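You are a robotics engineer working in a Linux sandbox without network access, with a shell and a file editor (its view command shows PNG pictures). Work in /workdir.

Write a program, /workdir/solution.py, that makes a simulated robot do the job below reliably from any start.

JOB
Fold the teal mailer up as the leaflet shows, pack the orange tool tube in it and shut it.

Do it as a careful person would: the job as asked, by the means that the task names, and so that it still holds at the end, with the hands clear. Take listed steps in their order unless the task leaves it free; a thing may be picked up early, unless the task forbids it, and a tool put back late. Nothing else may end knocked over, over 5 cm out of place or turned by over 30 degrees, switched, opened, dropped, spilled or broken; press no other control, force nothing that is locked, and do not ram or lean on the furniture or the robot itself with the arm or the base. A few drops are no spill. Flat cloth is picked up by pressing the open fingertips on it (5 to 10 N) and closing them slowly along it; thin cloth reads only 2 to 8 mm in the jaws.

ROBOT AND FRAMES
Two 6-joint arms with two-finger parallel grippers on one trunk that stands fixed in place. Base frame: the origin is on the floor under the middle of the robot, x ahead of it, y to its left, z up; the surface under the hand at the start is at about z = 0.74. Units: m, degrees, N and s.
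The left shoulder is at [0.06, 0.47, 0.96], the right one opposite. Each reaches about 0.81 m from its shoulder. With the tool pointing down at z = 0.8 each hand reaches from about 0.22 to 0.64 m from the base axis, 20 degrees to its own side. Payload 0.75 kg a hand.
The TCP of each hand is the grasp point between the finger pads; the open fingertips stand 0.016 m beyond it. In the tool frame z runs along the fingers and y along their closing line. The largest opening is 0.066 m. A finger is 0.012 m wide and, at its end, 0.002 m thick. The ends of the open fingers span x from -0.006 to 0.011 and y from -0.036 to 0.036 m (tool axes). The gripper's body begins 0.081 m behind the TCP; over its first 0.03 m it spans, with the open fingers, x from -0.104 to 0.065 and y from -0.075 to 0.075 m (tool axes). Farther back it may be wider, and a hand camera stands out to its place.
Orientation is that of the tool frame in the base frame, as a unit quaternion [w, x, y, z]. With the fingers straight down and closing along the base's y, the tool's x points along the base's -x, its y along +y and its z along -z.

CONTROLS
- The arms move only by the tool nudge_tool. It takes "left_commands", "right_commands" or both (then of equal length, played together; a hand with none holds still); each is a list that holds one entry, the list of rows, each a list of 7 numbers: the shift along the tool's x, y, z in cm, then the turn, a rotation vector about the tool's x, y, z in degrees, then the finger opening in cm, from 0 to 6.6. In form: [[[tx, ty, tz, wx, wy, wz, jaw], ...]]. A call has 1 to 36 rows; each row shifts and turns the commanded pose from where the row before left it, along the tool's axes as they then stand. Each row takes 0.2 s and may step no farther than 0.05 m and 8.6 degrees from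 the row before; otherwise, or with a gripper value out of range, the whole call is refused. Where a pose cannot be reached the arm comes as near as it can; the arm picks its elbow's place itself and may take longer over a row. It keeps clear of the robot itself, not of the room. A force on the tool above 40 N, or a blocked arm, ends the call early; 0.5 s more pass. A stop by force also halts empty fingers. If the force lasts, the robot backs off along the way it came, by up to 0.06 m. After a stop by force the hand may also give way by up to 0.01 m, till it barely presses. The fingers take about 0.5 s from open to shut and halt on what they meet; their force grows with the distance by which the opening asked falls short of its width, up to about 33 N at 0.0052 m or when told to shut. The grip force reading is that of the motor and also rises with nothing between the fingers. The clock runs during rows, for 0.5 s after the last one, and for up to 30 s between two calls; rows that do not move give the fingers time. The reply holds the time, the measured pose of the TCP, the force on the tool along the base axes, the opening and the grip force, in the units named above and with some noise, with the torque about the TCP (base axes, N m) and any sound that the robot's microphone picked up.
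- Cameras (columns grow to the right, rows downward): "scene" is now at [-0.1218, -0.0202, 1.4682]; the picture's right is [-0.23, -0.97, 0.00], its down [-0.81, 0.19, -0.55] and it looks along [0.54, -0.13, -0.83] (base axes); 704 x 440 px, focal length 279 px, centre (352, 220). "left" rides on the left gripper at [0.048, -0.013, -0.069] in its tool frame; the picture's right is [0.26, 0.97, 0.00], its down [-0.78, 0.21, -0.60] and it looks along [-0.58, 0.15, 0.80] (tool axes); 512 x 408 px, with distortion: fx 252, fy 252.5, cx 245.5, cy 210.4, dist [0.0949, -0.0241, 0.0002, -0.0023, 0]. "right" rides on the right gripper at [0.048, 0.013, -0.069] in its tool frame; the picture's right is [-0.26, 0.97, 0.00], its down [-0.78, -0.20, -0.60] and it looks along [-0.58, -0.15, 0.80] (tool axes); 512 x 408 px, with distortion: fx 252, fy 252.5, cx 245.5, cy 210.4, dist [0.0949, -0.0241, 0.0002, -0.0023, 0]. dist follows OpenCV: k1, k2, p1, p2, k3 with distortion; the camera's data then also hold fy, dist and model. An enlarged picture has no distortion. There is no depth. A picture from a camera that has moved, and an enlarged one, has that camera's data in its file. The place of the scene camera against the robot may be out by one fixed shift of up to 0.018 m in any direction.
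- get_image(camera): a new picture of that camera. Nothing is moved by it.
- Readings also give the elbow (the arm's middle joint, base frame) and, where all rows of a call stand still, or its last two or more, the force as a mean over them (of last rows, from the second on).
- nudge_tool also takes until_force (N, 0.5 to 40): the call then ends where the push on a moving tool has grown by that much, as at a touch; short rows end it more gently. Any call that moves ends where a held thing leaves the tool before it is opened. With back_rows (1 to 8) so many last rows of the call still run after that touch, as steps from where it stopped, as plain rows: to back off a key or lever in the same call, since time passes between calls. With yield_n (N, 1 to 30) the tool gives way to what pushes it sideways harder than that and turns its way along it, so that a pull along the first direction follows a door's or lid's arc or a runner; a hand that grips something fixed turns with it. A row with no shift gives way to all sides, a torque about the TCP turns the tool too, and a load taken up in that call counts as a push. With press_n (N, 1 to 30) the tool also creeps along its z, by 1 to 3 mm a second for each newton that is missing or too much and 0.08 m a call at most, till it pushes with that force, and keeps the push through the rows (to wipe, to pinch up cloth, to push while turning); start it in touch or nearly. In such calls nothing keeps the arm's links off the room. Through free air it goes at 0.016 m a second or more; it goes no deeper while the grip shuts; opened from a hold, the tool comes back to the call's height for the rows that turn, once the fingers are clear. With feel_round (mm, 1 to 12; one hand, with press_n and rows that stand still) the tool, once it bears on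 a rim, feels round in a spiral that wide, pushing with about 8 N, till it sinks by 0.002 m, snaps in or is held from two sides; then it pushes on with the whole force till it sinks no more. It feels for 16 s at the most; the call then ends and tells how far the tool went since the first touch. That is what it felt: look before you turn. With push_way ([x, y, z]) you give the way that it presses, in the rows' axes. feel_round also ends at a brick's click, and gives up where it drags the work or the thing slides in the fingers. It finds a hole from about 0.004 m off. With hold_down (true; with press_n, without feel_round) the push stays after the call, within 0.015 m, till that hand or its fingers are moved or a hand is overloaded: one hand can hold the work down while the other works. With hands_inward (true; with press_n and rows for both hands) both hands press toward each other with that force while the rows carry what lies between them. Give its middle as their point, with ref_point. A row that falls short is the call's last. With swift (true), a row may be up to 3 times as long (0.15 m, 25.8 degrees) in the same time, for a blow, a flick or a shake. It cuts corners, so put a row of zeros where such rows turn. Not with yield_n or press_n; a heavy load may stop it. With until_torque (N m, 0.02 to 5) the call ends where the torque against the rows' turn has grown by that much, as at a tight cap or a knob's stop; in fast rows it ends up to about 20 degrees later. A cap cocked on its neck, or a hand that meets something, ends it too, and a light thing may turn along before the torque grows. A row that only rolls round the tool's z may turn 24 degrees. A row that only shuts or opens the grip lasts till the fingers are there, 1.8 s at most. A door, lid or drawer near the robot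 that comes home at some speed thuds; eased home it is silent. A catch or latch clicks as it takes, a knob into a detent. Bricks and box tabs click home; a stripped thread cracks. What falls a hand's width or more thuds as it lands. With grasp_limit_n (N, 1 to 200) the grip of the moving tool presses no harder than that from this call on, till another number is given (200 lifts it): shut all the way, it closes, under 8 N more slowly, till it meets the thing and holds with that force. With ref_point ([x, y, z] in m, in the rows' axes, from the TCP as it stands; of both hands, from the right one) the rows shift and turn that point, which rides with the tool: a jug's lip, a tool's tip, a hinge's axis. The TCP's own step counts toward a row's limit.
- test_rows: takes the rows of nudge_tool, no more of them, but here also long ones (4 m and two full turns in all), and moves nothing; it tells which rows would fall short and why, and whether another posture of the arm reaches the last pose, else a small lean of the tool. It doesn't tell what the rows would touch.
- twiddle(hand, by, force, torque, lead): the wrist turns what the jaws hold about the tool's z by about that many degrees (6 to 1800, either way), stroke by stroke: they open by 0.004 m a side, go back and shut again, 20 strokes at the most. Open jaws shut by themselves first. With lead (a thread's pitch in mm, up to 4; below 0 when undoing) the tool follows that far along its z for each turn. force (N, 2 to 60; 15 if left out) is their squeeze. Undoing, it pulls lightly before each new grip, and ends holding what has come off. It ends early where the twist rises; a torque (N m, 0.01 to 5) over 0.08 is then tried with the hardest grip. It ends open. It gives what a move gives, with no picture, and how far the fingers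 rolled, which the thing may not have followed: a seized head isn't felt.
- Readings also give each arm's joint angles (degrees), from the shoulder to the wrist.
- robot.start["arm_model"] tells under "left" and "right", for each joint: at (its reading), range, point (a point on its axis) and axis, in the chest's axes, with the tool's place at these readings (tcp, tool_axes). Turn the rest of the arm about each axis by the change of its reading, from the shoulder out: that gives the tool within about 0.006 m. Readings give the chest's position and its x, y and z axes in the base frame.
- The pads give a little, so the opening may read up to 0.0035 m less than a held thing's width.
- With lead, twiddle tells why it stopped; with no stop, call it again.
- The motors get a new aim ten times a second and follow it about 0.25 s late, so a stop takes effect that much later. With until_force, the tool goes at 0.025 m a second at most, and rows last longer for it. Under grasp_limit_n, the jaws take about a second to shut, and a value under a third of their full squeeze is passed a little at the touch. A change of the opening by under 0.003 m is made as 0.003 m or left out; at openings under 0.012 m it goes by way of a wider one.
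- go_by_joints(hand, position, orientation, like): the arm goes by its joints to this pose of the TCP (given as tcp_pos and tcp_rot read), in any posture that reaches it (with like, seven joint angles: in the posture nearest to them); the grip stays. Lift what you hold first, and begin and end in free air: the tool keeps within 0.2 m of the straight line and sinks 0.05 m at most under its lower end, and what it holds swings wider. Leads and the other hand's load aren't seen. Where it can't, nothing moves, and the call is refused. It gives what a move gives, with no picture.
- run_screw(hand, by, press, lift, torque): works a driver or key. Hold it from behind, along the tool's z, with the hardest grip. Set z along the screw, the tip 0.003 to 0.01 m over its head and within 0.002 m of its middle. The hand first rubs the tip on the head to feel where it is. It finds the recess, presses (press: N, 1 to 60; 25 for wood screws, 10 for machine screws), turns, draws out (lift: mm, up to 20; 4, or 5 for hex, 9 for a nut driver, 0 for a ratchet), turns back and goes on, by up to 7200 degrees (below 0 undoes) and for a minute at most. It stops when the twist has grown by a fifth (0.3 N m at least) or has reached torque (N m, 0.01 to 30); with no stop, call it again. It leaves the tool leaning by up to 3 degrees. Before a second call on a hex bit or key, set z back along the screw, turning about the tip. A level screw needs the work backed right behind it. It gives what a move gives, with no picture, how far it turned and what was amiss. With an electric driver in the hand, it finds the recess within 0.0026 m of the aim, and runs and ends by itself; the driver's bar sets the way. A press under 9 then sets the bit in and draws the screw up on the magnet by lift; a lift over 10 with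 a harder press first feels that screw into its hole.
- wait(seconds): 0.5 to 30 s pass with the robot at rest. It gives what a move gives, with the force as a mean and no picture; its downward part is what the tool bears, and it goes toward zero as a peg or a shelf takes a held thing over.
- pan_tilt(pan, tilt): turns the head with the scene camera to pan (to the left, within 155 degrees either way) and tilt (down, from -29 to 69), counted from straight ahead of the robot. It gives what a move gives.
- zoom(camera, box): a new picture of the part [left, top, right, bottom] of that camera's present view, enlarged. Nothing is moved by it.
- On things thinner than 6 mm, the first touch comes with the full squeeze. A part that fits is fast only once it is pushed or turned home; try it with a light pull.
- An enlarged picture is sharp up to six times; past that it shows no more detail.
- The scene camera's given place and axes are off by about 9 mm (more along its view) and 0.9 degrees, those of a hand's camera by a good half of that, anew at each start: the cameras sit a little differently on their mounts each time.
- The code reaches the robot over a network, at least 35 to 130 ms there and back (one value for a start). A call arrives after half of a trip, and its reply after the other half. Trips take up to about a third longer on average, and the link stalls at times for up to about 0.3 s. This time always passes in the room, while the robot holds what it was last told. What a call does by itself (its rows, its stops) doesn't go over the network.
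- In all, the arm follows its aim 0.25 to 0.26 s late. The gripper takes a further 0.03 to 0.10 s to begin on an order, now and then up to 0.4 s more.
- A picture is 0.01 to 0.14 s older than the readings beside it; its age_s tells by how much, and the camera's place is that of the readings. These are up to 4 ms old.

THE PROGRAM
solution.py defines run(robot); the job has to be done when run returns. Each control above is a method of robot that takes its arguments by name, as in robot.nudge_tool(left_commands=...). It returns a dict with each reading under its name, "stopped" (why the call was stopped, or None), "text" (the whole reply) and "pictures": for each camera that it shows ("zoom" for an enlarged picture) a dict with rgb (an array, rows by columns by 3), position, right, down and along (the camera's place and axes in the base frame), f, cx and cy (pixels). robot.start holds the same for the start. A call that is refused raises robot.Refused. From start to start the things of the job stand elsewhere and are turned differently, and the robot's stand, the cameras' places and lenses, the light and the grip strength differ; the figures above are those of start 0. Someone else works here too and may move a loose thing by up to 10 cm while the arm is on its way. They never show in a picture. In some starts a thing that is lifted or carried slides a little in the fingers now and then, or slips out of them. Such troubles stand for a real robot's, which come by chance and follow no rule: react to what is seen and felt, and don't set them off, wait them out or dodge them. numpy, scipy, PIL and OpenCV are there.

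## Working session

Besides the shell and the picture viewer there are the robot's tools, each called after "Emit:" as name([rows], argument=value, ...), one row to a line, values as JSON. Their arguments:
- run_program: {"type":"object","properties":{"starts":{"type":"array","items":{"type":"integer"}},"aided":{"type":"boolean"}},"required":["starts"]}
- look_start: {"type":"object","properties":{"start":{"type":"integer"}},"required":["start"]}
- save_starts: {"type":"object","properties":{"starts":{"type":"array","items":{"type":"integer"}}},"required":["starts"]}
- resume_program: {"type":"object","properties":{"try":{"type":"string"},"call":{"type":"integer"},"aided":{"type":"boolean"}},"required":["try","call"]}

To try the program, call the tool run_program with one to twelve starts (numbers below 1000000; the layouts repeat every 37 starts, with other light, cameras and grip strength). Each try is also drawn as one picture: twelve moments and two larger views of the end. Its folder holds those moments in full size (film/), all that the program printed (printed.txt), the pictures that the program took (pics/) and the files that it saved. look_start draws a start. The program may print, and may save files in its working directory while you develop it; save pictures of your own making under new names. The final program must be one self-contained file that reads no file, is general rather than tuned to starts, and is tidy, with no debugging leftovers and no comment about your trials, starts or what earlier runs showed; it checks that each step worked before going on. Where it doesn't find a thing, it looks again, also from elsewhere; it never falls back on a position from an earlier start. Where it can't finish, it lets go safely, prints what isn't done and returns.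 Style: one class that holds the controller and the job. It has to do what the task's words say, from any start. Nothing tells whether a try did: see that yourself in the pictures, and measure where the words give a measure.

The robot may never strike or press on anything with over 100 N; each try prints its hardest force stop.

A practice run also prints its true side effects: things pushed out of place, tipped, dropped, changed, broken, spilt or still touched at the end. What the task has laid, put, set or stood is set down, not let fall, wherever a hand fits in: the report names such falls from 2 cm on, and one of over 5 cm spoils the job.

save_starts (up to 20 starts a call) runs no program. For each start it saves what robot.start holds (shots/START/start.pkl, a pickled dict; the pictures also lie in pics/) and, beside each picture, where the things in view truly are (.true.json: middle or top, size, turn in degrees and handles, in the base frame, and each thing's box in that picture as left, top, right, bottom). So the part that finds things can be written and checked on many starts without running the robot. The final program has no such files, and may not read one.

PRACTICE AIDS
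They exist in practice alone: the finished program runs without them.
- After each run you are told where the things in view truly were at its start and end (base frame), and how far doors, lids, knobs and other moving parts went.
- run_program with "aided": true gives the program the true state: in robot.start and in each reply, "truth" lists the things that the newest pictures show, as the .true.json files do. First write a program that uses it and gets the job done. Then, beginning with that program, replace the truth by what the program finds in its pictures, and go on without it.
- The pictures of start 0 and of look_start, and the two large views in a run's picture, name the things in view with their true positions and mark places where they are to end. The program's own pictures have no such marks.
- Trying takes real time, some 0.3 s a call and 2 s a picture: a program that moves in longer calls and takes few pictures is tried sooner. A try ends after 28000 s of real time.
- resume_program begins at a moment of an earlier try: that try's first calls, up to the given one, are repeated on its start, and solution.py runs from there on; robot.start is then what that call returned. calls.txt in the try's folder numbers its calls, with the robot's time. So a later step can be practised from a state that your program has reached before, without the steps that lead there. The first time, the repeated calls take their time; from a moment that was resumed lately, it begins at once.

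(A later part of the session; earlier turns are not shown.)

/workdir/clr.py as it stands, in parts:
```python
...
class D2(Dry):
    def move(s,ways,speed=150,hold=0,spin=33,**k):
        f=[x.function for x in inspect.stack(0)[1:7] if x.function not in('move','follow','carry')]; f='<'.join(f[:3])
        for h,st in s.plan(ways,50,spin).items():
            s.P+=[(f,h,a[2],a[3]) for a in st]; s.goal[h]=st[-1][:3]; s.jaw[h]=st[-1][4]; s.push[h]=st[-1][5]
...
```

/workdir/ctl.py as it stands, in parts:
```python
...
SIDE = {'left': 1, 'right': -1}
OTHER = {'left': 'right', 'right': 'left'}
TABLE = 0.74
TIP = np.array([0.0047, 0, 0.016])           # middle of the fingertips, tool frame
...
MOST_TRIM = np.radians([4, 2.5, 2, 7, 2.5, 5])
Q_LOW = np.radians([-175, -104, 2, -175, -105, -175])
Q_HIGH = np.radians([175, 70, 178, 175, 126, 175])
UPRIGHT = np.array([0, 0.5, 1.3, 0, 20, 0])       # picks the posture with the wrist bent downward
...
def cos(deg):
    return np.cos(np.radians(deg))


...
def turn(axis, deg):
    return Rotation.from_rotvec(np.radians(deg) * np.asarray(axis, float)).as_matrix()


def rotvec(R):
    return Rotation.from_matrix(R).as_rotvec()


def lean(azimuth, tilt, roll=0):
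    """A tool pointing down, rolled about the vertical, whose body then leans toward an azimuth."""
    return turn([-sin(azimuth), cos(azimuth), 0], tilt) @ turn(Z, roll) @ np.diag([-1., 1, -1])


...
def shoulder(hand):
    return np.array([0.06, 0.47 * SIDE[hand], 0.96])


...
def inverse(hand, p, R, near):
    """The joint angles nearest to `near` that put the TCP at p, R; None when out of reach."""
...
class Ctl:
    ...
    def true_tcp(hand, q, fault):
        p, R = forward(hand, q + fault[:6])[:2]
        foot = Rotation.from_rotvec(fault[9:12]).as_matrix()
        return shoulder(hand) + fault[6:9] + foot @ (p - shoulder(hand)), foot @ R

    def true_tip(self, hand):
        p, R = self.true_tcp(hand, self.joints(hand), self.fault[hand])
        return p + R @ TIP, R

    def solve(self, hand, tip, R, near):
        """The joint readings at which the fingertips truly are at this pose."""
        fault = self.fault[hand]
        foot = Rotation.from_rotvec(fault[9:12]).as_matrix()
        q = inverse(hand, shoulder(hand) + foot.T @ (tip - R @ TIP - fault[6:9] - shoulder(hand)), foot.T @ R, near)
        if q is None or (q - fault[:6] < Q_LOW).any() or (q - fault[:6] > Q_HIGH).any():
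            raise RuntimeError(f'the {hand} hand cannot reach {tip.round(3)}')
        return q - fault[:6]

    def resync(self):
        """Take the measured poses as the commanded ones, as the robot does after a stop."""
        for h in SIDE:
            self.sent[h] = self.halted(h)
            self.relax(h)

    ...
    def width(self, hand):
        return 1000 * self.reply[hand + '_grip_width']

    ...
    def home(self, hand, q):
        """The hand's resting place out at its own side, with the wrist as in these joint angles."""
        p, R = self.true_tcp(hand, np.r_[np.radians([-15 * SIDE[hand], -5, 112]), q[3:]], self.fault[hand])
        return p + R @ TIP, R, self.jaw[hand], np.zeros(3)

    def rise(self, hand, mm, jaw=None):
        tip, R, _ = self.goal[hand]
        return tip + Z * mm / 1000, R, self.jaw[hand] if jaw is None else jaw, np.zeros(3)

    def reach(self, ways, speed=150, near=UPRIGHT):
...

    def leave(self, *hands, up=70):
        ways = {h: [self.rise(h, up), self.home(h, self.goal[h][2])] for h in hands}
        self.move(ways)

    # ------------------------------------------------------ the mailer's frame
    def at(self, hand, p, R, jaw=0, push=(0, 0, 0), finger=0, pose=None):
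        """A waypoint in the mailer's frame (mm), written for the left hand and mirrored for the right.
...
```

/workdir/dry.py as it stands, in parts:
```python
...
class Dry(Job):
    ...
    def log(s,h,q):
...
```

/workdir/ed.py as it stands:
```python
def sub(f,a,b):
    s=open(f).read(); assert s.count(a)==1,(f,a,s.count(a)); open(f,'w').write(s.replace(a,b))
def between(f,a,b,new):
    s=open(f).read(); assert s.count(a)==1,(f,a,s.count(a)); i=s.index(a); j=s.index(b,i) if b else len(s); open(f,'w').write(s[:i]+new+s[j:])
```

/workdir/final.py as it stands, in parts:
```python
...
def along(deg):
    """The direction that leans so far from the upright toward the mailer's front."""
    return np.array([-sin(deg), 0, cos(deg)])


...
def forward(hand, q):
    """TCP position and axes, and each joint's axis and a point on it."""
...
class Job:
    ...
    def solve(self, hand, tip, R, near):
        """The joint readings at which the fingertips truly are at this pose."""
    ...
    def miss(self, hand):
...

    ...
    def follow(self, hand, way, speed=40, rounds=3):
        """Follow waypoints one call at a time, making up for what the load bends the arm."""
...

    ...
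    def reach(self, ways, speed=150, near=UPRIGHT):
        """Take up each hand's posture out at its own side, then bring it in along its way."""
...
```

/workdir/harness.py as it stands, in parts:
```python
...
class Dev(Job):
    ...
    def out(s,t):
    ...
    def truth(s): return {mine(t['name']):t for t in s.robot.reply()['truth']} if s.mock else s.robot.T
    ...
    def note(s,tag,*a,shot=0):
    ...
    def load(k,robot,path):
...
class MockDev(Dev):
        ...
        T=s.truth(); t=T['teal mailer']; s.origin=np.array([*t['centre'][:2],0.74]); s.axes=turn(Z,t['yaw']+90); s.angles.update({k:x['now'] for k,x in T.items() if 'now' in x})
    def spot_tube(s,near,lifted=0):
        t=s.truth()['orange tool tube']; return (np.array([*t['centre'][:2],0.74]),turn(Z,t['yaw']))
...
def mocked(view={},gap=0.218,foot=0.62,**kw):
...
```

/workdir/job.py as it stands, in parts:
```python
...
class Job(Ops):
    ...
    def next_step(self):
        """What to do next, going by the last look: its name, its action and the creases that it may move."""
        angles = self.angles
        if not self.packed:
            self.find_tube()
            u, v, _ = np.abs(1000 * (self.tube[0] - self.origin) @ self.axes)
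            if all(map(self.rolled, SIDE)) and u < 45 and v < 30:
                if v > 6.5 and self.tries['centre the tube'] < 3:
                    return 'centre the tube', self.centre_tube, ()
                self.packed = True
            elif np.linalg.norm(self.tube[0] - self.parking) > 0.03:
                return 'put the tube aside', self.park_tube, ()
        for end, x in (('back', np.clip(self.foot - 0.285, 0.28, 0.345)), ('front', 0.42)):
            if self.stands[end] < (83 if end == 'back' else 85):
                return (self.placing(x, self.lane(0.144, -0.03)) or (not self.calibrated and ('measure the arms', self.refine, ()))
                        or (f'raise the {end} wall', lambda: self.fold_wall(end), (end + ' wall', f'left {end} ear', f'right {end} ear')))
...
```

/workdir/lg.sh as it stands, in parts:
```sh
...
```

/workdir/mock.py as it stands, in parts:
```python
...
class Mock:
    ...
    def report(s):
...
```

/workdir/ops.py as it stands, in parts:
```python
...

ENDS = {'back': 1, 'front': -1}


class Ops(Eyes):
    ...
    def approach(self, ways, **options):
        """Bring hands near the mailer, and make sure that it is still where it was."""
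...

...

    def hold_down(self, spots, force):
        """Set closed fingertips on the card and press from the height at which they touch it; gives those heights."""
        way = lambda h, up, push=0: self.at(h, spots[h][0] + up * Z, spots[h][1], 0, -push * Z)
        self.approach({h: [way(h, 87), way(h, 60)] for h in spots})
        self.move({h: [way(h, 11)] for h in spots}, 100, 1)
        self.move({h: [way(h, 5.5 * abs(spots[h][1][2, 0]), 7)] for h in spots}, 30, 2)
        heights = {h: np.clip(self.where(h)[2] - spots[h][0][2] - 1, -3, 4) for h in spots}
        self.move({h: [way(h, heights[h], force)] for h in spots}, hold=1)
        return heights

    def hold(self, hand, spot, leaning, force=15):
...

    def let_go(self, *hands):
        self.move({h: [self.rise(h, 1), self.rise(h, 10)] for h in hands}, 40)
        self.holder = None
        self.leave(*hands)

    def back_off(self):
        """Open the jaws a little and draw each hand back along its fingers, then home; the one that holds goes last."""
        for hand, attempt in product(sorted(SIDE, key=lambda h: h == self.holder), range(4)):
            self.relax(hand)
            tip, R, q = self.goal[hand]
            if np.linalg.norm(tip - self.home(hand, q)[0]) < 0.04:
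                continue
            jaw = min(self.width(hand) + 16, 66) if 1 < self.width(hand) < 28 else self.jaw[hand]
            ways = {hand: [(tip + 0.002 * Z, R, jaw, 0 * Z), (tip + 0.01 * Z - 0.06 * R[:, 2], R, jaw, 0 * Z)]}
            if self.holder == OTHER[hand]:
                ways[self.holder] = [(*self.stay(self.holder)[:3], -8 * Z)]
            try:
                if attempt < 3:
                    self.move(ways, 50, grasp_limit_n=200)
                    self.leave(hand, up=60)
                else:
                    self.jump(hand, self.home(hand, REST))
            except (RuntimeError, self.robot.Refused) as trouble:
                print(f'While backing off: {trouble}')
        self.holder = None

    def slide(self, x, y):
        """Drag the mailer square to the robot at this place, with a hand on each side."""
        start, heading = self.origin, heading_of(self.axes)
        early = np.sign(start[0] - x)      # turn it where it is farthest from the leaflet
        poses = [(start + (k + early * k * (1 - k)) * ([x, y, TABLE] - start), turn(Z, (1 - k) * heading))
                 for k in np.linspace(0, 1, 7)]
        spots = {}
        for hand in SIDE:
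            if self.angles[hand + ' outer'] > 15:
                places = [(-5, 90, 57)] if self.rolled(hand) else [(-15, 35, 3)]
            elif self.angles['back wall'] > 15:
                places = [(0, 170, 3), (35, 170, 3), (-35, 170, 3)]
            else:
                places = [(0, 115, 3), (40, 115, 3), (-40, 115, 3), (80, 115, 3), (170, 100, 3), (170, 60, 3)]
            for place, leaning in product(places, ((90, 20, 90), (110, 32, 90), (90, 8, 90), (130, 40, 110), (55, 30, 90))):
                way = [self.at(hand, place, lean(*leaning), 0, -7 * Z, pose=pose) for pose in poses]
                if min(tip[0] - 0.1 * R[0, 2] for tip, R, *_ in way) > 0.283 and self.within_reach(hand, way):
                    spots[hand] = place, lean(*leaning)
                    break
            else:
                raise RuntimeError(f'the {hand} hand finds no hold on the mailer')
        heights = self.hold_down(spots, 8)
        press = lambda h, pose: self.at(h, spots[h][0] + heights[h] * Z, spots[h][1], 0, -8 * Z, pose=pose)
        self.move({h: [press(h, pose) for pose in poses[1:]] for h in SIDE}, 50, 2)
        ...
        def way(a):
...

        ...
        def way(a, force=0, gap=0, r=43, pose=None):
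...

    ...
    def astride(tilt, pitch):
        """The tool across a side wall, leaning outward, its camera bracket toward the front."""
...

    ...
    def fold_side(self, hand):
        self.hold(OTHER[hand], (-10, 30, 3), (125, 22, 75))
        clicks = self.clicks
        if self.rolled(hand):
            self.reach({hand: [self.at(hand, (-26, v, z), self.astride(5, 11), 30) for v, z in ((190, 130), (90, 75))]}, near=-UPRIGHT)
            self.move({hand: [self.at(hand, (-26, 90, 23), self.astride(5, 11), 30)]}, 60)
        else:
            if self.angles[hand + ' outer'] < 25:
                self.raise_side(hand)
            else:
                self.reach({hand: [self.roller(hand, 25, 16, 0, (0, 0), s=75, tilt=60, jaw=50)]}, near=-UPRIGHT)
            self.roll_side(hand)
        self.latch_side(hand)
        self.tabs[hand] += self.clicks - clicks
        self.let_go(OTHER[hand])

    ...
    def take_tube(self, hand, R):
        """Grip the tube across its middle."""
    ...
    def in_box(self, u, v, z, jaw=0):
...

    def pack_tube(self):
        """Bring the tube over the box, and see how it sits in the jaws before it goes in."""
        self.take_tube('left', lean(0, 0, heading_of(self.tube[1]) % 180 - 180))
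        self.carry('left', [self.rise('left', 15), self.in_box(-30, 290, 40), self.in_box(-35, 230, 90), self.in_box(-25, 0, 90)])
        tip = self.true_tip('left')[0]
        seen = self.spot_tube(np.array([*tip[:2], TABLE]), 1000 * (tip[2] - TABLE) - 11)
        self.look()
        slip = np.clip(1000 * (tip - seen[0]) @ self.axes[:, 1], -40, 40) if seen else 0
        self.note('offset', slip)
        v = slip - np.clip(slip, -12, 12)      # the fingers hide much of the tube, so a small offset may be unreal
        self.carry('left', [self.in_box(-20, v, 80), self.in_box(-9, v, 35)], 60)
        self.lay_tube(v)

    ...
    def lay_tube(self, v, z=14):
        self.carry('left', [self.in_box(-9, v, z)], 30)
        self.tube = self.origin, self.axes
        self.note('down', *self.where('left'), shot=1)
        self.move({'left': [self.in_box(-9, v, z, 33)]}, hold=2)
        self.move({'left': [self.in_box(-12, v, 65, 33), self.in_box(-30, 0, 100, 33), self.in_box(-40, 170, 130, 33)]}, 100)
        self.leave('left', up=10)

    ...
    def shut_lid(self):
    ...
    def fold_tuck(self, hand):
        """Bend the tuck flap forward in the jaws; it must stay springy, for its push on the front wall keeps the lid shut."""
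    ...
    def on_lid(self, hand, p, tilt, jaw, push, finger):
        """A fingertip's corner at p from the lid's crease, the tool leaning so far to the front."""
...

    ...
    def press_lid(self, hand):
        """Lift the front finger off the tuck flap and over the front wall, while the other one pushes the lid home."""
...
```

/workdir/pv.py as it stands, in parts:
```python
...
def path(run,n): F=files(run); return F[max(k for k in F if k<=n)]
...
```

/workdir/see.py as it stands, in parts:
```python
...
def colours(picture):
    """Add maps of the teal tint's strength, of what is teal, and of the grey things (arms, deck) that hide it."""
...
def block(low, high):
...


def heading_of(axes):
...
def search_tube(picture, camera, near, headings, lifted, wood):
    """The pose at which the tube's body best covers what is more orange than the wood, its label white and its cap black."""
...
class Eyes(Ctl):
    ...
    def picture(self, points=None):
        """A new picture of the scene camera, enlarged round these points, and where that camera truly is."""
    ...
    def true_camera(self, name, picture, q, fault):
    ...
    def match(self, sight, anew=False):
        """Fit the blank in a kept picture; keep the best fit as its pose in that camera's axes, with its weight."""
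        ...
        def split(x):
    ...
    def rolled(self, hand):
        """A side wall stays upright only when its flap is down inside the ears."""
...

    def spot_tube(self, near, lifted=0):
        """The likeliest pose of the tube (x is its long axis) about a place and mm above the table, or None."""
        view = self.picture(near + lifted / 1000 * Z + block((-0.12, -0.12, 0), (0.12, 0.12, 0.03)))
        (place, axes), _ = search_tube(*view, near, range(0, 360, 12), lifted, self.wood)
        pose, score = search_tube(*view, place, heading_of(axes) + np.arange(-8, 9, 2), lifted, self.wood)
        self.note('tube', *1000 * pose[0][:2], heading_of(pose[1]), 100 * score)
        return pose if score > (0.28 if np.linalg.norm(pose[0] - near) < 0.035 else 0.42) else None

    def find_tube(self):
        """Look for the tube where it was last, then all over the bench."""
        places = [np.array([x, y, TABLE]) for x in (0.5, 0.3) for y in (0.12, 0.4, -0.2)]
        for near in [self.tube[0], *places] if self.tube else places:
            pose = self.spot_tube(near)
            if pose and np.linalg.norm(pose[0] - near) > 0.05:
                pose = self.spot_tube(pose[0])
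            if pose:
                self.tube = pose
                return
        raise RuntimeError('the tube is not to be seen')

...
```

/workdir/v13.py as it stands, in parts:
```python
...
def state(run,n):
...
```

```bash
cd /workdir && for f in ctl see ops job; do cp $f.py ${f}_v6.py; done
python3 - <<'E'
from ed import *
sub('ctl.py','''    def rise(self, hand, mm, jaw=None):
        tip, R, _ = self.goal[hand]
        return tip + Z * mm / 1000, R, self.jaw[hand] if jaw is None else jaw, np.zeros(3)
''','''    def rise(self, hand, mm, way=Z):
        tip, R, _ = self.goal[hand]
        return tip + way * mm / 1000, R, self.jaw[hand], np.zeros(3)
''')
sub('ctl.py','''    def leave(self, *hands, up=70):
        ways = {h: [self.rise(h, up), self.home(h, self.goal[h][2])] for h in hands}
        self.move(ways)
''','''    def leave(self, *hands, up=70, way=Z):
        self.move({h: [self.rise(h, up, way), self.home(h, self.goal[h][2])] for h in hands})
''')
sub('ops.py','''    def hold_down(self, spots, force):''','''    def slant(self):
        """How far to the front a hand goes for each mm up, so as to pass a standing lid that leans over the box."""
        return 0.3 * (self.angles['back wall'] > 60)

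    def hold_down(self, spots, force):''')
sub('ops.py','''        way = lambda h, up, push=0: self.at(h, spots[h][0] + up * Z, spots[h][1], 0, -push * Z)
        self.approach({h: [way(h, 87), way(h, 60)] for h in spots})
''','''        def way(hand, up, push=0):
            spot, R = spots[hand]
            return self.at(hand, spot + up * Z - self.end * self.slant() * max(up - 6, 0) * X, R, 0, -push * Z)

        self.approach({h: [way(h, 87), way(h, 60)] for h in spots})
''')
sub('ops.py','''        self.holder = None
        self.leave(*hands)
''','''        self.holder = None
        self.leave(*hands, way=Z - self.slant() * self.axes[:, 0])
''')
between('ops.py','''            if self.angles[hand + ' outer'] > 15:
                places''','''                way = [self.at(hand, place, lean(*leaning), 0, -7''','''            leanings = (90, 20, 90), (110, 32, 90), (90, 8, 90), (130, 40, 110), (55, 30, 90)
            if self.rolled(hand):
                places, leanings = [(-15, 90, 57)], ((105, 25, 90), *leanings)
            elif self.angles[hand + ' outer'] > 15:
                places, leanings = [FLOOR_HOLD[0]], [FLOOR_HOLD[1]]
            elif self.angles['back wall'] > 15:
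                places = [(0, 170, 3), (35, 170, 3), (-35, 170, 3)]
            else:
                places = [(0, 115, 3), (40, 115, 3), (-40, 115, 3), (80, 115, 3), (170, 100, 3), (170, 60, 3)]
            for place, leaning in product(places, leanings):
''')
sub('ops.py',"self.hold(OTHER[hand], (-10, 30, 3), (125, 22, 75))","self.hold(OTHER[hand], *FLOOR_HOLD)")
sub('ops.py',"ENDS = {'back': 1, 'front': -1}\n","ENDS = {'back': 1, 'front': -1}\nFLOOR_HOLD = (-12, 30, 3), (125, 22, 75)      # place and lean of a hand in the box that leaves the far side to the other one\n")
sub('ops.py',"jaw = min(self.width(hand) + 16, 66) if 1 < self.width(hand) < 28 else self.jaw[hand]","jaw = min(self.width(hand) + 16, 66) if self.width(hand) > self.jaw[hand] + 1 else self.jaw[hand]")
# tube direction
sub('see.py','''    def spot_tube(self, near, lifted=0):
        """The likeliest pose of the tube (x is its long axis) about a place and mm above the table, or None."""
        view = self.picture(near + lifted / 1000 * Z + block((-0.12, -0.12, 0), (0.12, 0.12, 0.03)))
        (place, axes), _ = search_tube(*view, near, range(0, 360, 12), lifted, self.wood)
''','''    def spot_tube(self, near, lifted=0, axes=None):
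        """The likeliest pose of the tube (x is toward its cap) about a place and mm above the table, or None.

        In the box, shade can look like the black cap, so there it takes the axes that the tube is known to have."""
        view = self.picture(near + lifted / 1000 * Z + block((-0.12, -0.12, 0), (0.12, 0.12, 0.03)))
        headings = range(0, 360, 12) if axes is None else heading_of(axes) + np.arange(-24, 25, 12)
        (place, axes), _ = search_tube(*view, near, headings, lifted, self.wood)
''')
sub('see.py','''        for near in [self.tube[0], *places] if self.tube else places:
            pose = self.spot_tube(near)
''','''        for near in [self.tube[0], *places] if self.tube else places:
            boxed = all(map(self.rolled, SIDE)) and np.linalg.norm(near - self.origin) < 0.04
            pose = self.spot_tube(near, 3, self.tube[1]) if boxed else self.spot_tube(near)
''')
sub('ops.py','''        self.take_tube('left', lean(0, 0, heading_of(self.tube[1]) % 180 - 180))
''','''        R = lean(0, 0, heading_of(self.tube[1]) % 180 - 180)
        self.take_tube('left', R)
''')
sub('ops.py','''        tip = self.true_tip('left')[0]
        seen = self.spot_tube(np.array([*tip[:2], TABLE]), 1000 * (tip[2] - TABLE) - 11)
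''','''        tip, turned = self.true_tip('left')
        self.tube = self.tube[0], turned @ R.T @ self.tube[1]
        seen = self.spot_tube(np.array([*tip[:2], TABLE]), 1000 * (tip[2] - TABLE) - 11, self.tube[1])
''')
sub('ops.py',"        self.tube = self.origin, self.axes\n","        self.tube = self.origin, self.tube[1]\n")
sub('harness.py',"def spot_tube(s,near,lifted=0):","def spot_tube(s,near,lifted=0,axes=None):")
E
grep -n "rise(" ops.py see.py | grep -v "self.rise(h, 1), self.rise(h, 10)" | cut -c1-140
cat > v15.py <<'E'
"""tube estimates in and over the box, with the known direction"""
from v13 import *
import re
for f in sorted(glob.glob('runs/0[56]*/log.txt')):
    run=f.split('/')[1]; out=[]
    for l in open(f):
        m=re.match(r'#(\d+) \d+s tube (\S+) (\S+) (\S+) (\S+) true (\S+) (\S+) (\S+) z(\d+)',l)
        if not m or int(m[9])<15 or int(m[1])<400: continue
        n,z=int(m[1]),int(m[9]); tx,ty,th=map(float,m.groups()[5:8])
        try: s=state(run,n-1); P=colours(load(pv.path(run,n)))
        except Exception as e: continue
        s.picture=lambda points=None:(P,s.true_camera('scene',P,None,s.fault['scene'])); R=[]; s.note=lambda *a,**k:R.append(a)
        if getattr(s,'wood',None) is None: s.wood=0.7
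        s.spot_tube(np.array([tx/1000,ty/1000,.74]),z-13,turn(Z,th))
        out.append(f"{'air' if z>30 else 'box'}({R[0][1]-tx:.0f},{R[0][2]-ty:.0f} was{float(m[3])-ty:.0f} s{R[0][4]:.0f})")
    if out: print(run,*out)
E
OMP_NUM_THREADS=1 python3 v15.py; OMP_NUM_THREADS=1 timeout 550 python3 clr.py | grep -v -E "leave<latch|raise_side|roll_side"
```

```text
ops.py:189:        self.move({holder: [self.rise(holder, 1), self.rise(holder, 10)]}, 40)
ops.py:413:        self.carry('left', [self.rise('left', 15), self.in_box(-30, 290, 40), self.in_box(-35, 230, 90), self.in_box(-25, 0, 90)]
ops.py:533:        self.move({hand: [self.rise(hand, 1), self.rise(hand, 50)]}, 40)
059_start3 air(2,1 was1 s45) box(3,2 was2 s74)
059_start9 air(3,7 was19 s50) box(6,5 was5 s52)
060_start1 air(9,0 was-12 s42) box(8,1 was1 s45) box(13,0 was0 s47)
060_start2 air(-1,2 was5 s45) box(0,3 was3 s79) box(0,2 was5 s79)
060_start6 air(0,-2 was-14 s42) box(-1,-1 was-1 s65) box(1,-3 was-3 s57)
060_start9 air(3,7 was16 s51) box(2,5 was5 s45)
063_start13 air(4,8 was17 s49) box(3,5 was5 s54)
063_start4 air(-1,-1 was-1 s41) box(0,-1 was2 s47)
063_start7 air(3,-2 was-14 s49) box(5,-1 was-1 s54)
065_start0 air(0,0 was-12 s46) box(2,0 was0 s41)
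065_start16 air(1,1 was-11 s48) box(2,1 was1 s51)
065_start5 air(5,0 was-9 s48) box(6,3 was-12 s58) box(7,2 was2 s59) box(7,1 was-14 s52) box(7,1 was1 s57)
fold_ear left back 89 1
     fold_ear<ops_<run_ l 0 finger-1|left lid wing [57 86 40]
fold_ear right front 89 1
nudge back 93 70 93 6
     hold_down<hold<nudge_wall r 3 cam|lid [-20 -23  29]
     nudge_wall<ops_<run_ l -12 finger-1|left lid wing [61 83 52]
     let_go<nudge_wall<ops_ r 2 cam|lid [-18 -23  28]
     leave<let_go<nudge_wall r 3 cam|lid [-21 -23  37]
nudge front 91 70 93 6
     hold_down<hold<nudge_wall r 3 cam|lid [-20 -23  29]
     let_go<nudge_wall<ops_ r 2 cam|lid [-18 -23  28]
     leave<let_go<nudge_wall r 3 cam|lid [-21 -23  37]
fold_side left 93 6
     reach<approach<hold_down r 3 rail|tuck flap [-31 -55 112]
     hold_down<hold<fold_side r -4 rail|lid [-16 -39  28]
     latch_side<fold_side<ops_ l -17 cam|left lid wing [-28  91  68]
     let_go<fold_side<ops_ r -5 rail|lid [-14 -39  27]
     leave<let_go<fold_side r -4 rail|lid [-17 -39  36]
fold_side right 93 6
     reach<approach<hold_down l 2 rail|tuck flap [-31  55 113]
     hold_down<hold<fold_side l -4 rail|lid [-16  39  28]
     latch_side<fold_side<ops_ r -17 cam|right lid wing [-28 -91  68]
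     let_go<fold_side<ops_ l -5 rail|lid [-14  39  27]
     leave<let_go<fold_side l -4 rail|lid [-17  39  36]
fold_wall front 93 6
     reach<approach<hold_down r 7 cam|tuck flap [-39 -59 119]
     hold_down<hold<fold_wall r 1 cam|lid [-21 -22  30]
     tip_wall<fold_wall<ops_ r 0 cam|lid [-20 -22  28]
     tip_wall<fold_wall<ops_ l -1 d405|left lid wing [-19  88  42]
     press_wall<fold_wall<ops_ l -1 d405|left lid wing [-18  88  42]
slide 93 6
slide 91 2
     hold_down<slide<run_ l 3 rail|left lid wing [-17 101  71]
     hold_down<slide<run_ r 3 rail|right lid wing [ -17 -101   71]
     slide<run_<<module> l 3 rail|left lid wing [-17 101  71]
     slide<run_<<module> r 3 rail|right lid wing [ -17 -101   71]
     let_go<slide<run_ l 3 rail|left lid wing [-17 101  71]
     let_go<slide<run_ r 3 rail|right lid wing [ -17 -101   71]
slide 91 2
     hold_down<slide<run_ l 3 rail|left lid wing [-17 101  71]
     slide<run_<<module> l 3 rail|left lid wing [-17 101  71]
     let_go<slide<run_ l 3 rail|left lid wing [-17 101  71]
slide 93 6
     reach<approach<hold_down l 2 rail|tuck flap [-31  55 113]
     hold_down<slide<run_ l -4 rail|lid [-16  39  28]
     slide<run_<<module> l -4 rail|lid [-14  39  17]
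     let_go<slide<run_ l -5 rail|lid [-14  39  27]
     leave<let_go<slide l -4 rail|lid [-17  39  36]
pack 91 2
     pack_tube<ops_<run_ l 1 rail|lid [-12  -4  51]
     lay_tube<pack_tube<ops_ l 2 rail|lid [-12  -4  44]
centre 91 2
     centre_tube<ops_<run_ l 2 rail|lid [-12  -4  39]
     lay_tube<centre_tube<ops_ l 2 rail|lid [-13  -4  52]
slide 91 2
```

```bash
cd /workdir && python3 - <<'E'
from ed import *
sub('ops.py','''        slip = np.clip(1000 * (tip - seen[0]) @ self.axes[:, 1], -40, 40) if seen else 0
        self.note('offset', slip)
        v = slip - np.clip(slip, -12, 12)      # the fingers hide much of the tube, so a small offset may be unreal
''','''        v = np.clip(1000 * (tip - seen[0]) @ self.axes[:, 1], -40, 40) if seen else 0
        self.note('offset', v)
''')
sub('job.py',"if v > 6.5 and","if v > 5.5 and")
E
cat t21.py; sed -n 125,150p mock.py | cut -c1-200; K="l t" W=110 ./lg.sh 062_start2 700 1000 | grep -E "look|lid|STEP|shut (8|33|54|74) " | head -40
```

```text
from dry import *
z={k:np.zeros(18) for k in SIDE}
for name,x in [('fold_wall back',.31),('fold_wall front',.42)]+[(n,.385) for n in ('nudge back 91 70','nudge front 91 70','fold_ear left back','fold_ear left front','fold_side left','fold_wing left','pack','shut_lid')]:
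    np.random.seed(0); s=Dry(x,0,0,z); ops_(s,name); print(name,[(f[:9],h[0],*q[0,3:].round().astype(int).tolist()) for f,h,q in s.rec[2:] if len(q)==1])
    def shot(s,tag='',az=200,el=35,at=None,half=0.2,W=330,H=250):
        m,d=s.m,s.d; at=d.body('floor').xpos+[0.01,0,0.07] if at is None else np.array(at)
        e=np.array([np.cos(np.radians(el))*np.cos(np.radians(az)),np.cos(np.radians(el))*np.sin(np.radians(az)),np.sin(np.radians(el))]); r=np.cross(-e,[0,0,1]); r/=np.linalg.norm(r); dn=np.cross(-e,r
        X,Y=np.meshgrid(np.linspace(-half,half,W),np.linspace(-half*H/W,half*H/W,H)); V=(-2*e+X[...,None]*r+Y[...,None]*dn).reshape(-1,3); V/=np.linalg.norm(V,axis=1)[:,None]
        gid=np.zeros(W*H,'i4'); dist=np.zeros(W*H); nr=np.zeros(3*W*H); m.geom('deck').group=3; m.geom('leaflet').group=3
        mujoco.mj_multiRay(m,d,at+2*e,V.ravel(),np.array([1,1,1,0,0,0],'u1'),1,-1,gid,dist,nr,W*H,100.)
        sh=0.55+0.45*np.abs(nr.reshape(-1,3)@np.array([0.45,0.3,0.84])); im=(m.geom_rgba[gid,2::-1]*sh[:,None]*255).reshape(H,W,3); g=gid.reshape(H,W); im[g<0]=230
        im[1:][g[1:]!=g[:-1]]=0; im[:,1:][g[:,1:]!=g[:,:-1]]=0; im=im.astype('u1').copy(); cv2.putText(im,tag,(3,13),0,0.45,(0,0,255),1); s.frames.append(im)
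    def sheet(s,cols=4):
        F=s.frames+[s.frames[0]*0]*(-len(s.frames)%cols); cv2.imwrite('/workdir/m.png',np.vstack([np.hstack(F[i:i+cols]) for i in range(0,len(F),cols)]))
if __name__=='__main__':
    import time; t=time.time(); r=Mock(ang={'front wall':88,'back wall':88,'front ear':85,'back ear':85,'left outer wall':40,'left wall top':50,'left inner wall':50}); r.wait(3); print(time.time()-t,r
    r.shot('a'); r.shot('b',az=180,el=10,half=0.5); print(time.time()-t); r.sheet(2)
#701 look 384 19 2 sh0.76 M[1 -4 0] -1 | l=54(51) t=96(57)
#705 look 384 20 2 sh0.76 M[1 -3 0] -1 | l=54(51) t=96(57)
#706 look 384 20 2 sh0.87 M[1 -3 0] -1 | l=74(51) t=46(57)
#706 lid 54
#713 shut 8 84 52.2 | l=51 t=95 M[1 -3 0] -1 lerr[5 -1 3]
#715 shut 8 100 44.6 | l=52 t=104 M[1 -3 0] -1
#719 shut 33 108 37.8 | l=56 t=110 M[1 -4 0] -1
#722 shut 54 113 37.8 | l=56 t=114 M[1 -4 0] -1
#735 shut 74 106 36.7 | l=74 t=111 M[2 -4 0] -1 rerr[-2 -4 0]
#749 look 385 20 1 sh0.84 M[0 -3 -1] -0 | l=78(91) t=96?
#749 lid 91
```

```bash
cd /workdir && python3 - <<'E'
from ed import *
between('ops.py','''        lid, tuck = self.angles['lid'], self.angles['tuck']
''','''        self.press_lid('left')
''','''        lid = self.angles['lid']
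        if lid < 15 and self.angles['tuck'] < 30:
            self.fold_tuck('left')
            self.tilt_lid('left')
        else:
            self.reach({'left': [self.at('left', (-10, v, 230), lean(90, 25, -90), 50) for v in (150, -10)]})
            if lid < 62:
                self.catch_lid('left', lid)
        if lid < 62:
            self.lead_lid('left')
''')
between('ops.py','''    def lead_lid(self, hand, start, bent):''','''    def press_lid(''','''    def wedge(self, hand, lid, tuck, push=0, gap=0, spare=0, r=35):
        """One fingertip on the lid and the other on its tuck flap, at these crease angles."""
        tilt = np.clip(lid + tuck / 2 - 90, 0, 28)
        p = 109.3 * along(lid) + r * along(lid + tuck) + (1.5 + gap) * along(lid + tuck - 90)
        jaw = min((p @ along(lid + 90) + 1.5) / cos(lid - tilt) - 1.4 + spare, 66)
        return self.on_lid(hand, p + 0.8 * along(tilt + 90), tilt, jaw, -push * p / np.linalg.norm(p), -1)

    def tilt_lid(self, hand):
        """Get astride the upright lid's top, close its tuck flap and tip the two forward."""
        self.move({hand: [self.wedge(hand, 0, tuck, gap=6, spare=20, r=r) for tuck, r in ((21, 66), (28, 40))]}, 60)
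        self.follow(hand, [self.wedge(hand, *a) for a in (
            (3, 50, 1, 0, 14, 40), (6, 66, 2, 0, 12, 40), (8, 84, 4, 0, 10, 38), (8, 100, 4, 0, 5),
            (12, 108, 4), (22, 108, 4), (33, 108, 4), (44, 110, 4))], rounds=0)
        self.note('tilted', self.width(hand), shot=1)

    def catch_lid(self, hand, lid):
        """Push a half-shut lid to a known angle with one finger, then close its tuck flap with the other."""
        way = lambda a, up=0: self.on_lid(hand, 95 * along(a) + 2 * along(a - 90) + up * Z, 0, 56, 0 * Z, 1)
        arc = np.linspace(max(lid - 20, 0), 54, 4)
        self.move({hand: [way(arc[0], 45), *map(way, arc)]}, 50, 1)
        self.note('caught', shot=1)
        self.follow(hand, [self.wedge(hand, 54, tuck, 3, r=30) for tuck in (75, 90, 103)], rounds=0)
        self.note('closed', self.width(hand), shot=1)

    def lead_lid(self, hand):
        """Lead lid and tuck flap down together, till the flap's end is inside the front wall."""
        for lid, tuck, r in ((54, 113, 35), (61, 113, 35), (67, 111, 33), (71, 109, 30), (74, 106, 25)):
            way = self.wedge(hand, lid, tuck, 4, r=r)
            self.follow(hand, [way], rounds=1)
            self.note('shut', lid, tuck, self.width(hand) - way[2], shot=1)
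            if self.miss(hand) > 12 or self.width(hand) > way[2] + 10:
                raise RuntimeError('the tuck flap has missed the box')

''')
E
cat > t25.py <<'E'
from harness import *
from multiprocessing import Pool
def one(a):
    lid,tuck,est=a
    s=mocked(x=0.385,y=0.01,built=True,k=1.5,ang={'lid':lid,'tuck flap':tuck,'lid wing':99},tube=(0.376,0.01,90)); L=[]
    def note(tag,*a,shot=0):
        T=s.truth(); L.append(f"{tag[:3]} {T['lid']['now']:.0f}/{T['tuck']['now']:.0f}"+(f" w{a[2]:.0f}" if len(a)>2 else ''))
    s.note=note; lk=s.look
    def look(*c):
        lk(); s.angles['lid']=est
    s.look=look
    try: s.shut_lid()
    except RuntimeError as e: L.append(str(e))
    return f"{a} "+' | '.join(L)+' '+s.robot.report()[:200]
with Pool(4) as p:
    for t in p.map(one,[(0,0,0),(20,57,20),(35,57,50),(42,71,50),(42,57,42),(50,50,50),(51,57,54),(58,85,50)]): print(t)
E
OMP_NUM_THREADS=1 timeout 550 python3 t25.py; grep -h -E "shut (54|61|67|71|74) " runs/06[0-5]*/log.txt | awk '{print $4,$6}' | sort -n | awk '{a[$1]=a[$1]" "$2} END{for(k in a)print k,a[k]}'
```

```text
(0, 0, 0) gri 1/-0 | tuc 2/81 | ben 0/44 | til 62/59 | shu 66/58 w0 | shu 71/55 w0 | shu 73/53 w0 | shu 77/53 w0 | shu 78/53 w0 | shu 76/53 | shu 78/53 | shu 86/45 | shu 87/33 T[0 0 1] [floor|tube 1] [R front ear|R outer 2] [R back ear|R outer 3] [R f1|R outer 14] [R f-1|R outer 10] [L f1|tuck flap 42] [L f-1|tuck flap 30] [L f1|lid 18] [back|L top 2] [back|R top 2] [front|
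(20, 57, 20) cau 50/57 | clo 61/87 | shu 64/68 w0 | shu 70/60 w0 | shu 73/57 w0 | shu 76/57 w0 | shu 77/57 w0 | shu 76/57 | shu 79/57 | shu 86/47 | shu 87/35 T[0 0 1] [floor|tube 1] [R front ear|R outer 2] [R back ear|R outer 3] [R f1|R outer 15] [R f-1|R outer 10] [L f-1|tuck flap 8] [L f1|lid 17] [back|L top 2] [back|R top 2] [front|tuck flap 8] [front|L
(35, 57, 50) cau 51/57 | clo 61/87 | shu 64/68 w0 | shu 70/61 w0 | shu 73/57 w0 | shu 77/57 w0 | shu 78/57 w0 | shu 76/57 | shu 78/57 | shu 86/48 | shu 87/36 T[0 0 1] [floor|tube 1] [R back ear|R outer 3] [R front ear|R outer 2] [R f1|R outer 14] [R f-1|R outer 10] [L f-1|tuck flap 8] [L f1|lid 16] [back|L top 2] [back|R top 2] [front|tuck flap 8] [back|L 
(42, 71, 50) cau 52/71 | clo 59/93 | shu 62/82 w0 | shu 68/73 w0 | shu 72/71 w0 | shu 75/71 w0 | shu 76/71 w0 | shu 75/71 | shu 78/71 | shu 85/58 | shu 86/43 T[0 0 2] [floor|tube 1] [R back ear|R outer 3] [R front ear|R outer 2] [R f1|R outer 13] [R f-1|R outer 9] [L f1|lid 19] [L f-1|tuck flap 6] [back|L top 2] [back|R top 2] [front|tuck flap 9] [back|L i
(42, 57, 42) cau 52/57 | clo 61/86 | shu 64/67 w0 | shu 70/59 w0 | shu 74/57 w0 | shu 76/57 w0 | shu 78/57 w0 | shu 77/57 | shu 79/57 | shu 86/48 | shu 87/35 T[0 0 1] [floor|tube 1] [R front ear|R outer 2] [R back ear|R outer 2] [R f1|R outer 13] [R f-1|R outer 9] [L f1|lid 16] [L f-1|tuck flap 8] [back|L top 2] [back|R top 2] [front|tuck flap 8] [front|L 
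(50, 50, 50) cau 53/50 | clo 62/80 | shu 66/55 w0 | shu 71/52 w0 | shu 74/50 w0 | shu 76/50 w0 | shu 78/50 w0 | shu 70/54 | shu 69/56 | shu 73/59 | shu 66/58 T[0 0 1] [floor|tube 1] [R back ear|R outer 2] [R front ear|R outer 2] [R f1|R outer 14] [R f-1|R outer 10] [L f1|lid 1] [L f-1|tuck flap 8] [L f1|tuck flap 2]
(51, 57, 54) cau 53/57 | clo 61/85 | shu 65/63 w0 | shu 70/57 w0 | shu 74/57 w0 | shu 76/57 w0 | shu 78/57 w0 | shu 69/61 | shu 67/63 | shu 71/65 | shu 66/65 T[0 0 2] [floor|tube 1] [R front ear|R outer 2] [R back ear|R outer 2] [R f1|R outer 13] [R f-1|R outer 9] [L f-1|tuck flap 8] [L f1|lid 1] [L f1|tuck flap 1]
(58, 85, 50) cau 60/85 | clo 61/92 | shu 65/101 w0 | shu 67/90 w0 | shu 71/85 w0 | shu 73/85 w0 | shu 76/83 w0 | shu 75/84 | shu 77/81 | shu 84/61 | shu 86/48 T[0 0 1] [floor|tube 1] [R back ear|R outer 2] [R front ear|R outer 2] [R f1|R outer 13] [R f-1|R outer 8] [L f-1|tuck flap 5] [front|tuck flap 10] [L f1|lid 20] [back|L top 2] [back|R top 2] [back|L 
```

```bash
cd /workdir && grep -h -E "shut (54|61|67|71|74)\.0 " runs/06[0-5]*/log.txt | awk '{print $4,$6}' | sort -n | awk '{a[$1]=a[$1]" "int($2)} END{for(k in a)print k,a[k]}'; python3 - <<'E'
from dry import *
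s=Dry(.385,0,0,{k:np.zeros(18) for k in SIDE})
print([round(s.wedge('left',l,t,4,r=r)[2]) for l,t,r in((54, 113, 35), (61, 113, 35), (67, 111, 33), (71, 109, 30), (74, 106, 25))])
E
OMP_NUM_THREADS=1 python3 dry.py lid side pack centre; ls runs/065_start5/c7* runs/062_start2/c*; cat solution.py
```

```text
61.0  38 38 39 39 39 39 39 39 39 39 39 39 40 56
54.0  37 38 38 38 38 38 38 39 39 39 39 39 39 40 54
67.0  39 39 39 39 39 39 40 40 40 40 40 41 41 58
71.0  39 39 39 39 39 39 39 39 40 40 40 40 40
74.0  34 34 35 35 35 35 36 36 36 36 37 37 37
[40, 40, 41, 40, 36]
fold_side left ok 
    roll_side left: q4=169@0.38,-0.01,-4
    latch_side left: q4=170@0.38,-0.01,-4
fold_side right ok 
    pry right: q4=171@0.40,0.05,4
    roll_side right: q4=173@0.40,0.05,4
    latch_side right: q4=174@0.40,0.05,4
pack ok 
    take_tube left: q6=175@0.38,0.05,-4
    pack_tube left: q6=174@0.38,0.05,-4
shut_lid ok 
centre ok 
relid 40 ok 
relid 58 ok 
relid 70 ok 
reside left 50 ok 
    roll_side left: q4=169@0.38,-0.01,-4
    latch_side left: q4=170@0.38,-0.01,-4
reside right 50 ok 
    roll_side right: q4=173@0.40,0.05,4
    latch_side right: q4=174@0.40,0.05,4
reside left 90 ok 
    fold_side left: q4=171@0.38,-0.01,-4
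    latch_side left: q4=170@0.38,-0.01,-4
reside right 90 ok 
    fold_side right: q4=175@0.40,0.05,4
    latch_side right: q4=174@0.40,0.05,4
runs/062_start2/calls.txt
runs/065_start5/c715.pkl
import sys; sys.path.insert(0,'/workdir')
from harness import *
def run(robot):
    go(robot)
```

```bash
cd /workdir && python3 - <<'E'
import pickle,glob
d=pickle.load(open(sorted(glob.glob('shots/*/start.pkl'))[0],'rb'))
print([j['range'] for j in d['arm_model']['right']['joints']] if 'joints' in d['arm_model']['right'] else d['arm_model']['right'])
from dry import *
s=Dry(.385,0,0,{k:np.zeros(18) for k in SIDE})
for y in (.35,.41):
  print([(r,round(np.degrees(s.solve('left',np.array([.49,y,.751]),lean(0,0,r),UPRIGHT))[5])) for r in(-179,-170,-160,-90,0,20)])
print(np.degrees(s.solve('left',*s.in_box(-30,290,40)[:2],UPRIGHT)).round(),np.degrees(s.solve('left',*s.in_box(-9,0,14)[:2],UPRIGHT)).round())
for y in (0,.03,.06):
  for h in (-6,0,3,6):
    s.origin=np.array([.39,y,.74]); s.axes=turn(Z,h)
    print(y,h,[[np.degrees(s.solve(hh,*s.at(hh,(-26,90,z),s.astride(t,p))[:2],-UPRIGHT)).round()[3].astype(int).item() for z,t,p in((20,5,11),(70,5,11),(20,19,11),(5,15,0))] for hh in SIDE])
E
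grep -h bench runs/06*/log.txt | cut -d' ' -f3-
```

```text
{'at': [50.31, 8.04, 0.0, 76.88, -0.06, 95.71, 50.21], 'range': [[-175.0, 175.0], [-104.0, 70.0], [0.0, 0.0], [2.0, 178.0], [-175.0, 175.0], [-105.0, 126.0], [-175.0, 175.0]], 'point': [[0.06, -0.47, -0.048], [0.06, -0.47, 0.0], [0.06, -0.47, 0.0], [0.1245, -0.3923, 0.2887], [0.2517, -0.239, 0.3064], [0.3153, -0.1624, 0.3153], [0.3147, -0.1634, 0.2105]], 'axis': [[0.0, 0.0, 1.0], [-0.7695, 0.6387, 0.0], [0.0, 0.0, 0.0], [-0.7695, 0.6387, 0.0], [0.6362, 0.7664, 0.0885], [-0.7694, 0.6388, -0.0011], [-0.0062, -0.0092, -0.9999]], 'slides': [False, False, False, False, False, False, False], 'tcp': [0.3142, -0.1642, 0.1155], 'tool_axes': [[-1.0, -0.0007, 0.0054], [-0.0007, 1.0, -0.0092], [-0.0054, -0.0092, -0.9999]]}
[(-179, 163), (-170, 154), (-160, 144), (-90, 74), (0, -15), (20, -35)]
[(-179, 171), (-170, 162), (-160, 152), (-90, 81), (0, -8), (20, -28)]
[-35.  14. 130.  12.  25.  44.] [-60.  51.  65.  11.  56.  25.]
0 -6 [[168, 168, 152, 161], [-166, -167, -150, -164]]
0 0 [[167, 168, 151, 162], [-167, -168, -151, -162]]
0 3 [[166, 167, 150, 163], [-167, -168, -152, -162]]
0 6 [[166, 167, 150, 164], [-168, -168, -152, -161]]
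0.03 -6 [[168, 168, 152, 160], [-166, -167, -151, -166]]
0.03 0 [[167, 168, 150, 160], [-167, -168, -152, -164]]
0.03 3 [[166, 167, 149, 161], [-168, -168, -153, -164]]
0.03 6 [[166, 167, 148, 162], [-168, -168, -153, -163]]
0.06 -6 [[168, 169, 151, 158], [-167, -167, -153, -168]]
0.06 0 [[167, 168, 149, 158], [-167, -168, -153, -166]]
0.06 3 [[166, 167, 148, 159], [-168, -168, -154, -165]]
0.06 6 [[166, 167, 147, 159], [-168, -168, -154, -165]]
bench 308.0 642.0 100.0 63.2
bench 212.0 564.0 100.0 53.5
bench 206.0 600.0 100.0 74.0
bench 314.0 636.0 100.0 66.2
bench 155.0 660.0 100.0 59.8
bench 312.5 609.0 30.4 55.5
bench 104.0 711.0 100.0 60.5
bench 257.0 624.0 100.0 49.0
bench 206.0 705.0 99.1 59.0
bench 107.0 657.0 100.0 58.7
bench 206.0 600.0 100.0 61.4
bench 158.0 663.0 93.4 55.5
```

```bash
cd /workdir && python3 - <<'E'
from ed import *
between('ctl.py','''        """The joint readings at which the fingertips truly are at this pose."""''','''    def resync(''','''        """The joint readings at which the fingertips truly are at this pose; near a joint's end the tool leans a little."""
        fault = self.fault[hand]
        foot = Rotation.from_rotvec(fault[9:12]).as_matrix()
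        for _ in range(5):
            q = inverse(hand, shoulder(hand) + foot.T @ (tip - R @ TIP - fault[6:9] - shoulder(hand)), foot.T @ R, near)
            if q is None:
                break
            q -= fault[:6]
            beyond = q - np.clip(q, Q_LOW, Q_HIGH)
            if np.abs(beyond).max() < 0.015:
                return q
            if np.abs(beyond).max() > 0.15:
                break
            R = self.true_tcp(hand, q - beyond + [0, 0, 0, 0, 0, beyond[3] * np.cos(q[4])], fault)[1]
        raise RuntimeError(f'the {hand} hand cannot reach {tip.round(3)}')

''')
sub('ctl.py','Q_LOW = np.radians([-175, -104, 2, -175, -105, -175])','Q_LOW = np.radians([-173, -102, 4, -173, -103, -173])')
sub('ctl.py','Q_HIGH = np.radians([175, 70, 178, 175, 126, 175])','Q_HIGH = np.radians([173, 68, 176, 173, 124, 173])')
sub('ops.py',"R = lean(0, 0, heading_of(self.tube[1]) % 180 - 180)","R = lean(0, 0, (heading_of(self.tube[1]) + 155) % 180 - 155)")
sub('ops.py','''                if attempt < 3:
                    self.move(ways''','''                if attempt == 0 and self.jaw[hand] == 0 and self.width(hand) > 22:      # the tube is set down first
                    self.move({hand: [(np.r_[tip[:2], TABLE + 0.014], R, 0, 0 * Z)]}, 40, until_force=20)
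                elif attempt < 4:
                    self.move(ways''')
sub('ops.py',"key=lambda h: h == self.holder), range(4))","key=lambda h: h == self.holder), range(5))")
E
python3 - <<'E'
from harness import *
from dry import Dry
import ctl
ctl.Q_LOW[:]=np.radians([-173, -102, 4, -173, -103, -173]); ctl.Q_HIGH[:]=np.radians([173, 68, 176, 173, 124, 173])
s=Dry(.385,0,0,{k:np.zeros(18) for k in SIDE})
for off in(0,4,6,8,11):
    s.fault['left'][3]=-np.radians(off); w=s.at('left',(-26,90,70),s.astride(5,11)); q=s.solve('left',*w[:2],-UPRIGHT); p,R=s.true_tcp('left',q,s.fault['left'])
    print(off,np.degrees(q).round(1),(1000*(p+R@TIP-w[0])).round(2),np.degrees(rotvec(w[1].T@R)).round(1))
E
OMP_NUM_THREADS=1 python3 dry.py wall pack nudge ear wing | grep -v " ok $"
```

```text
0 [-47.1  37.   81.1 167.5 -66.3 -41.2] [ 0. -0.  0.] [-0.  0.  0.]
4 [-47.1  37.   81.1 171.5 -66.3 -41.2] [ 0. -0.  0.] [-0.  0.  0.]
6 [-47.1  37.   81.1 173.5 -66.3 -41.2] [ 0. -0.  0.] [-0.  0.  0.]
8 [-46.1  37.   81.4 173.1 -66.2 -39.1] [ 0. -0.  0.] [-1.7 -1.5 -0. ]
11 [-45.   37.1  81.9 173.1 -66.1 -36.7] [ 0. -0.  0.] [-3.9 -3.3 -0. ]
```

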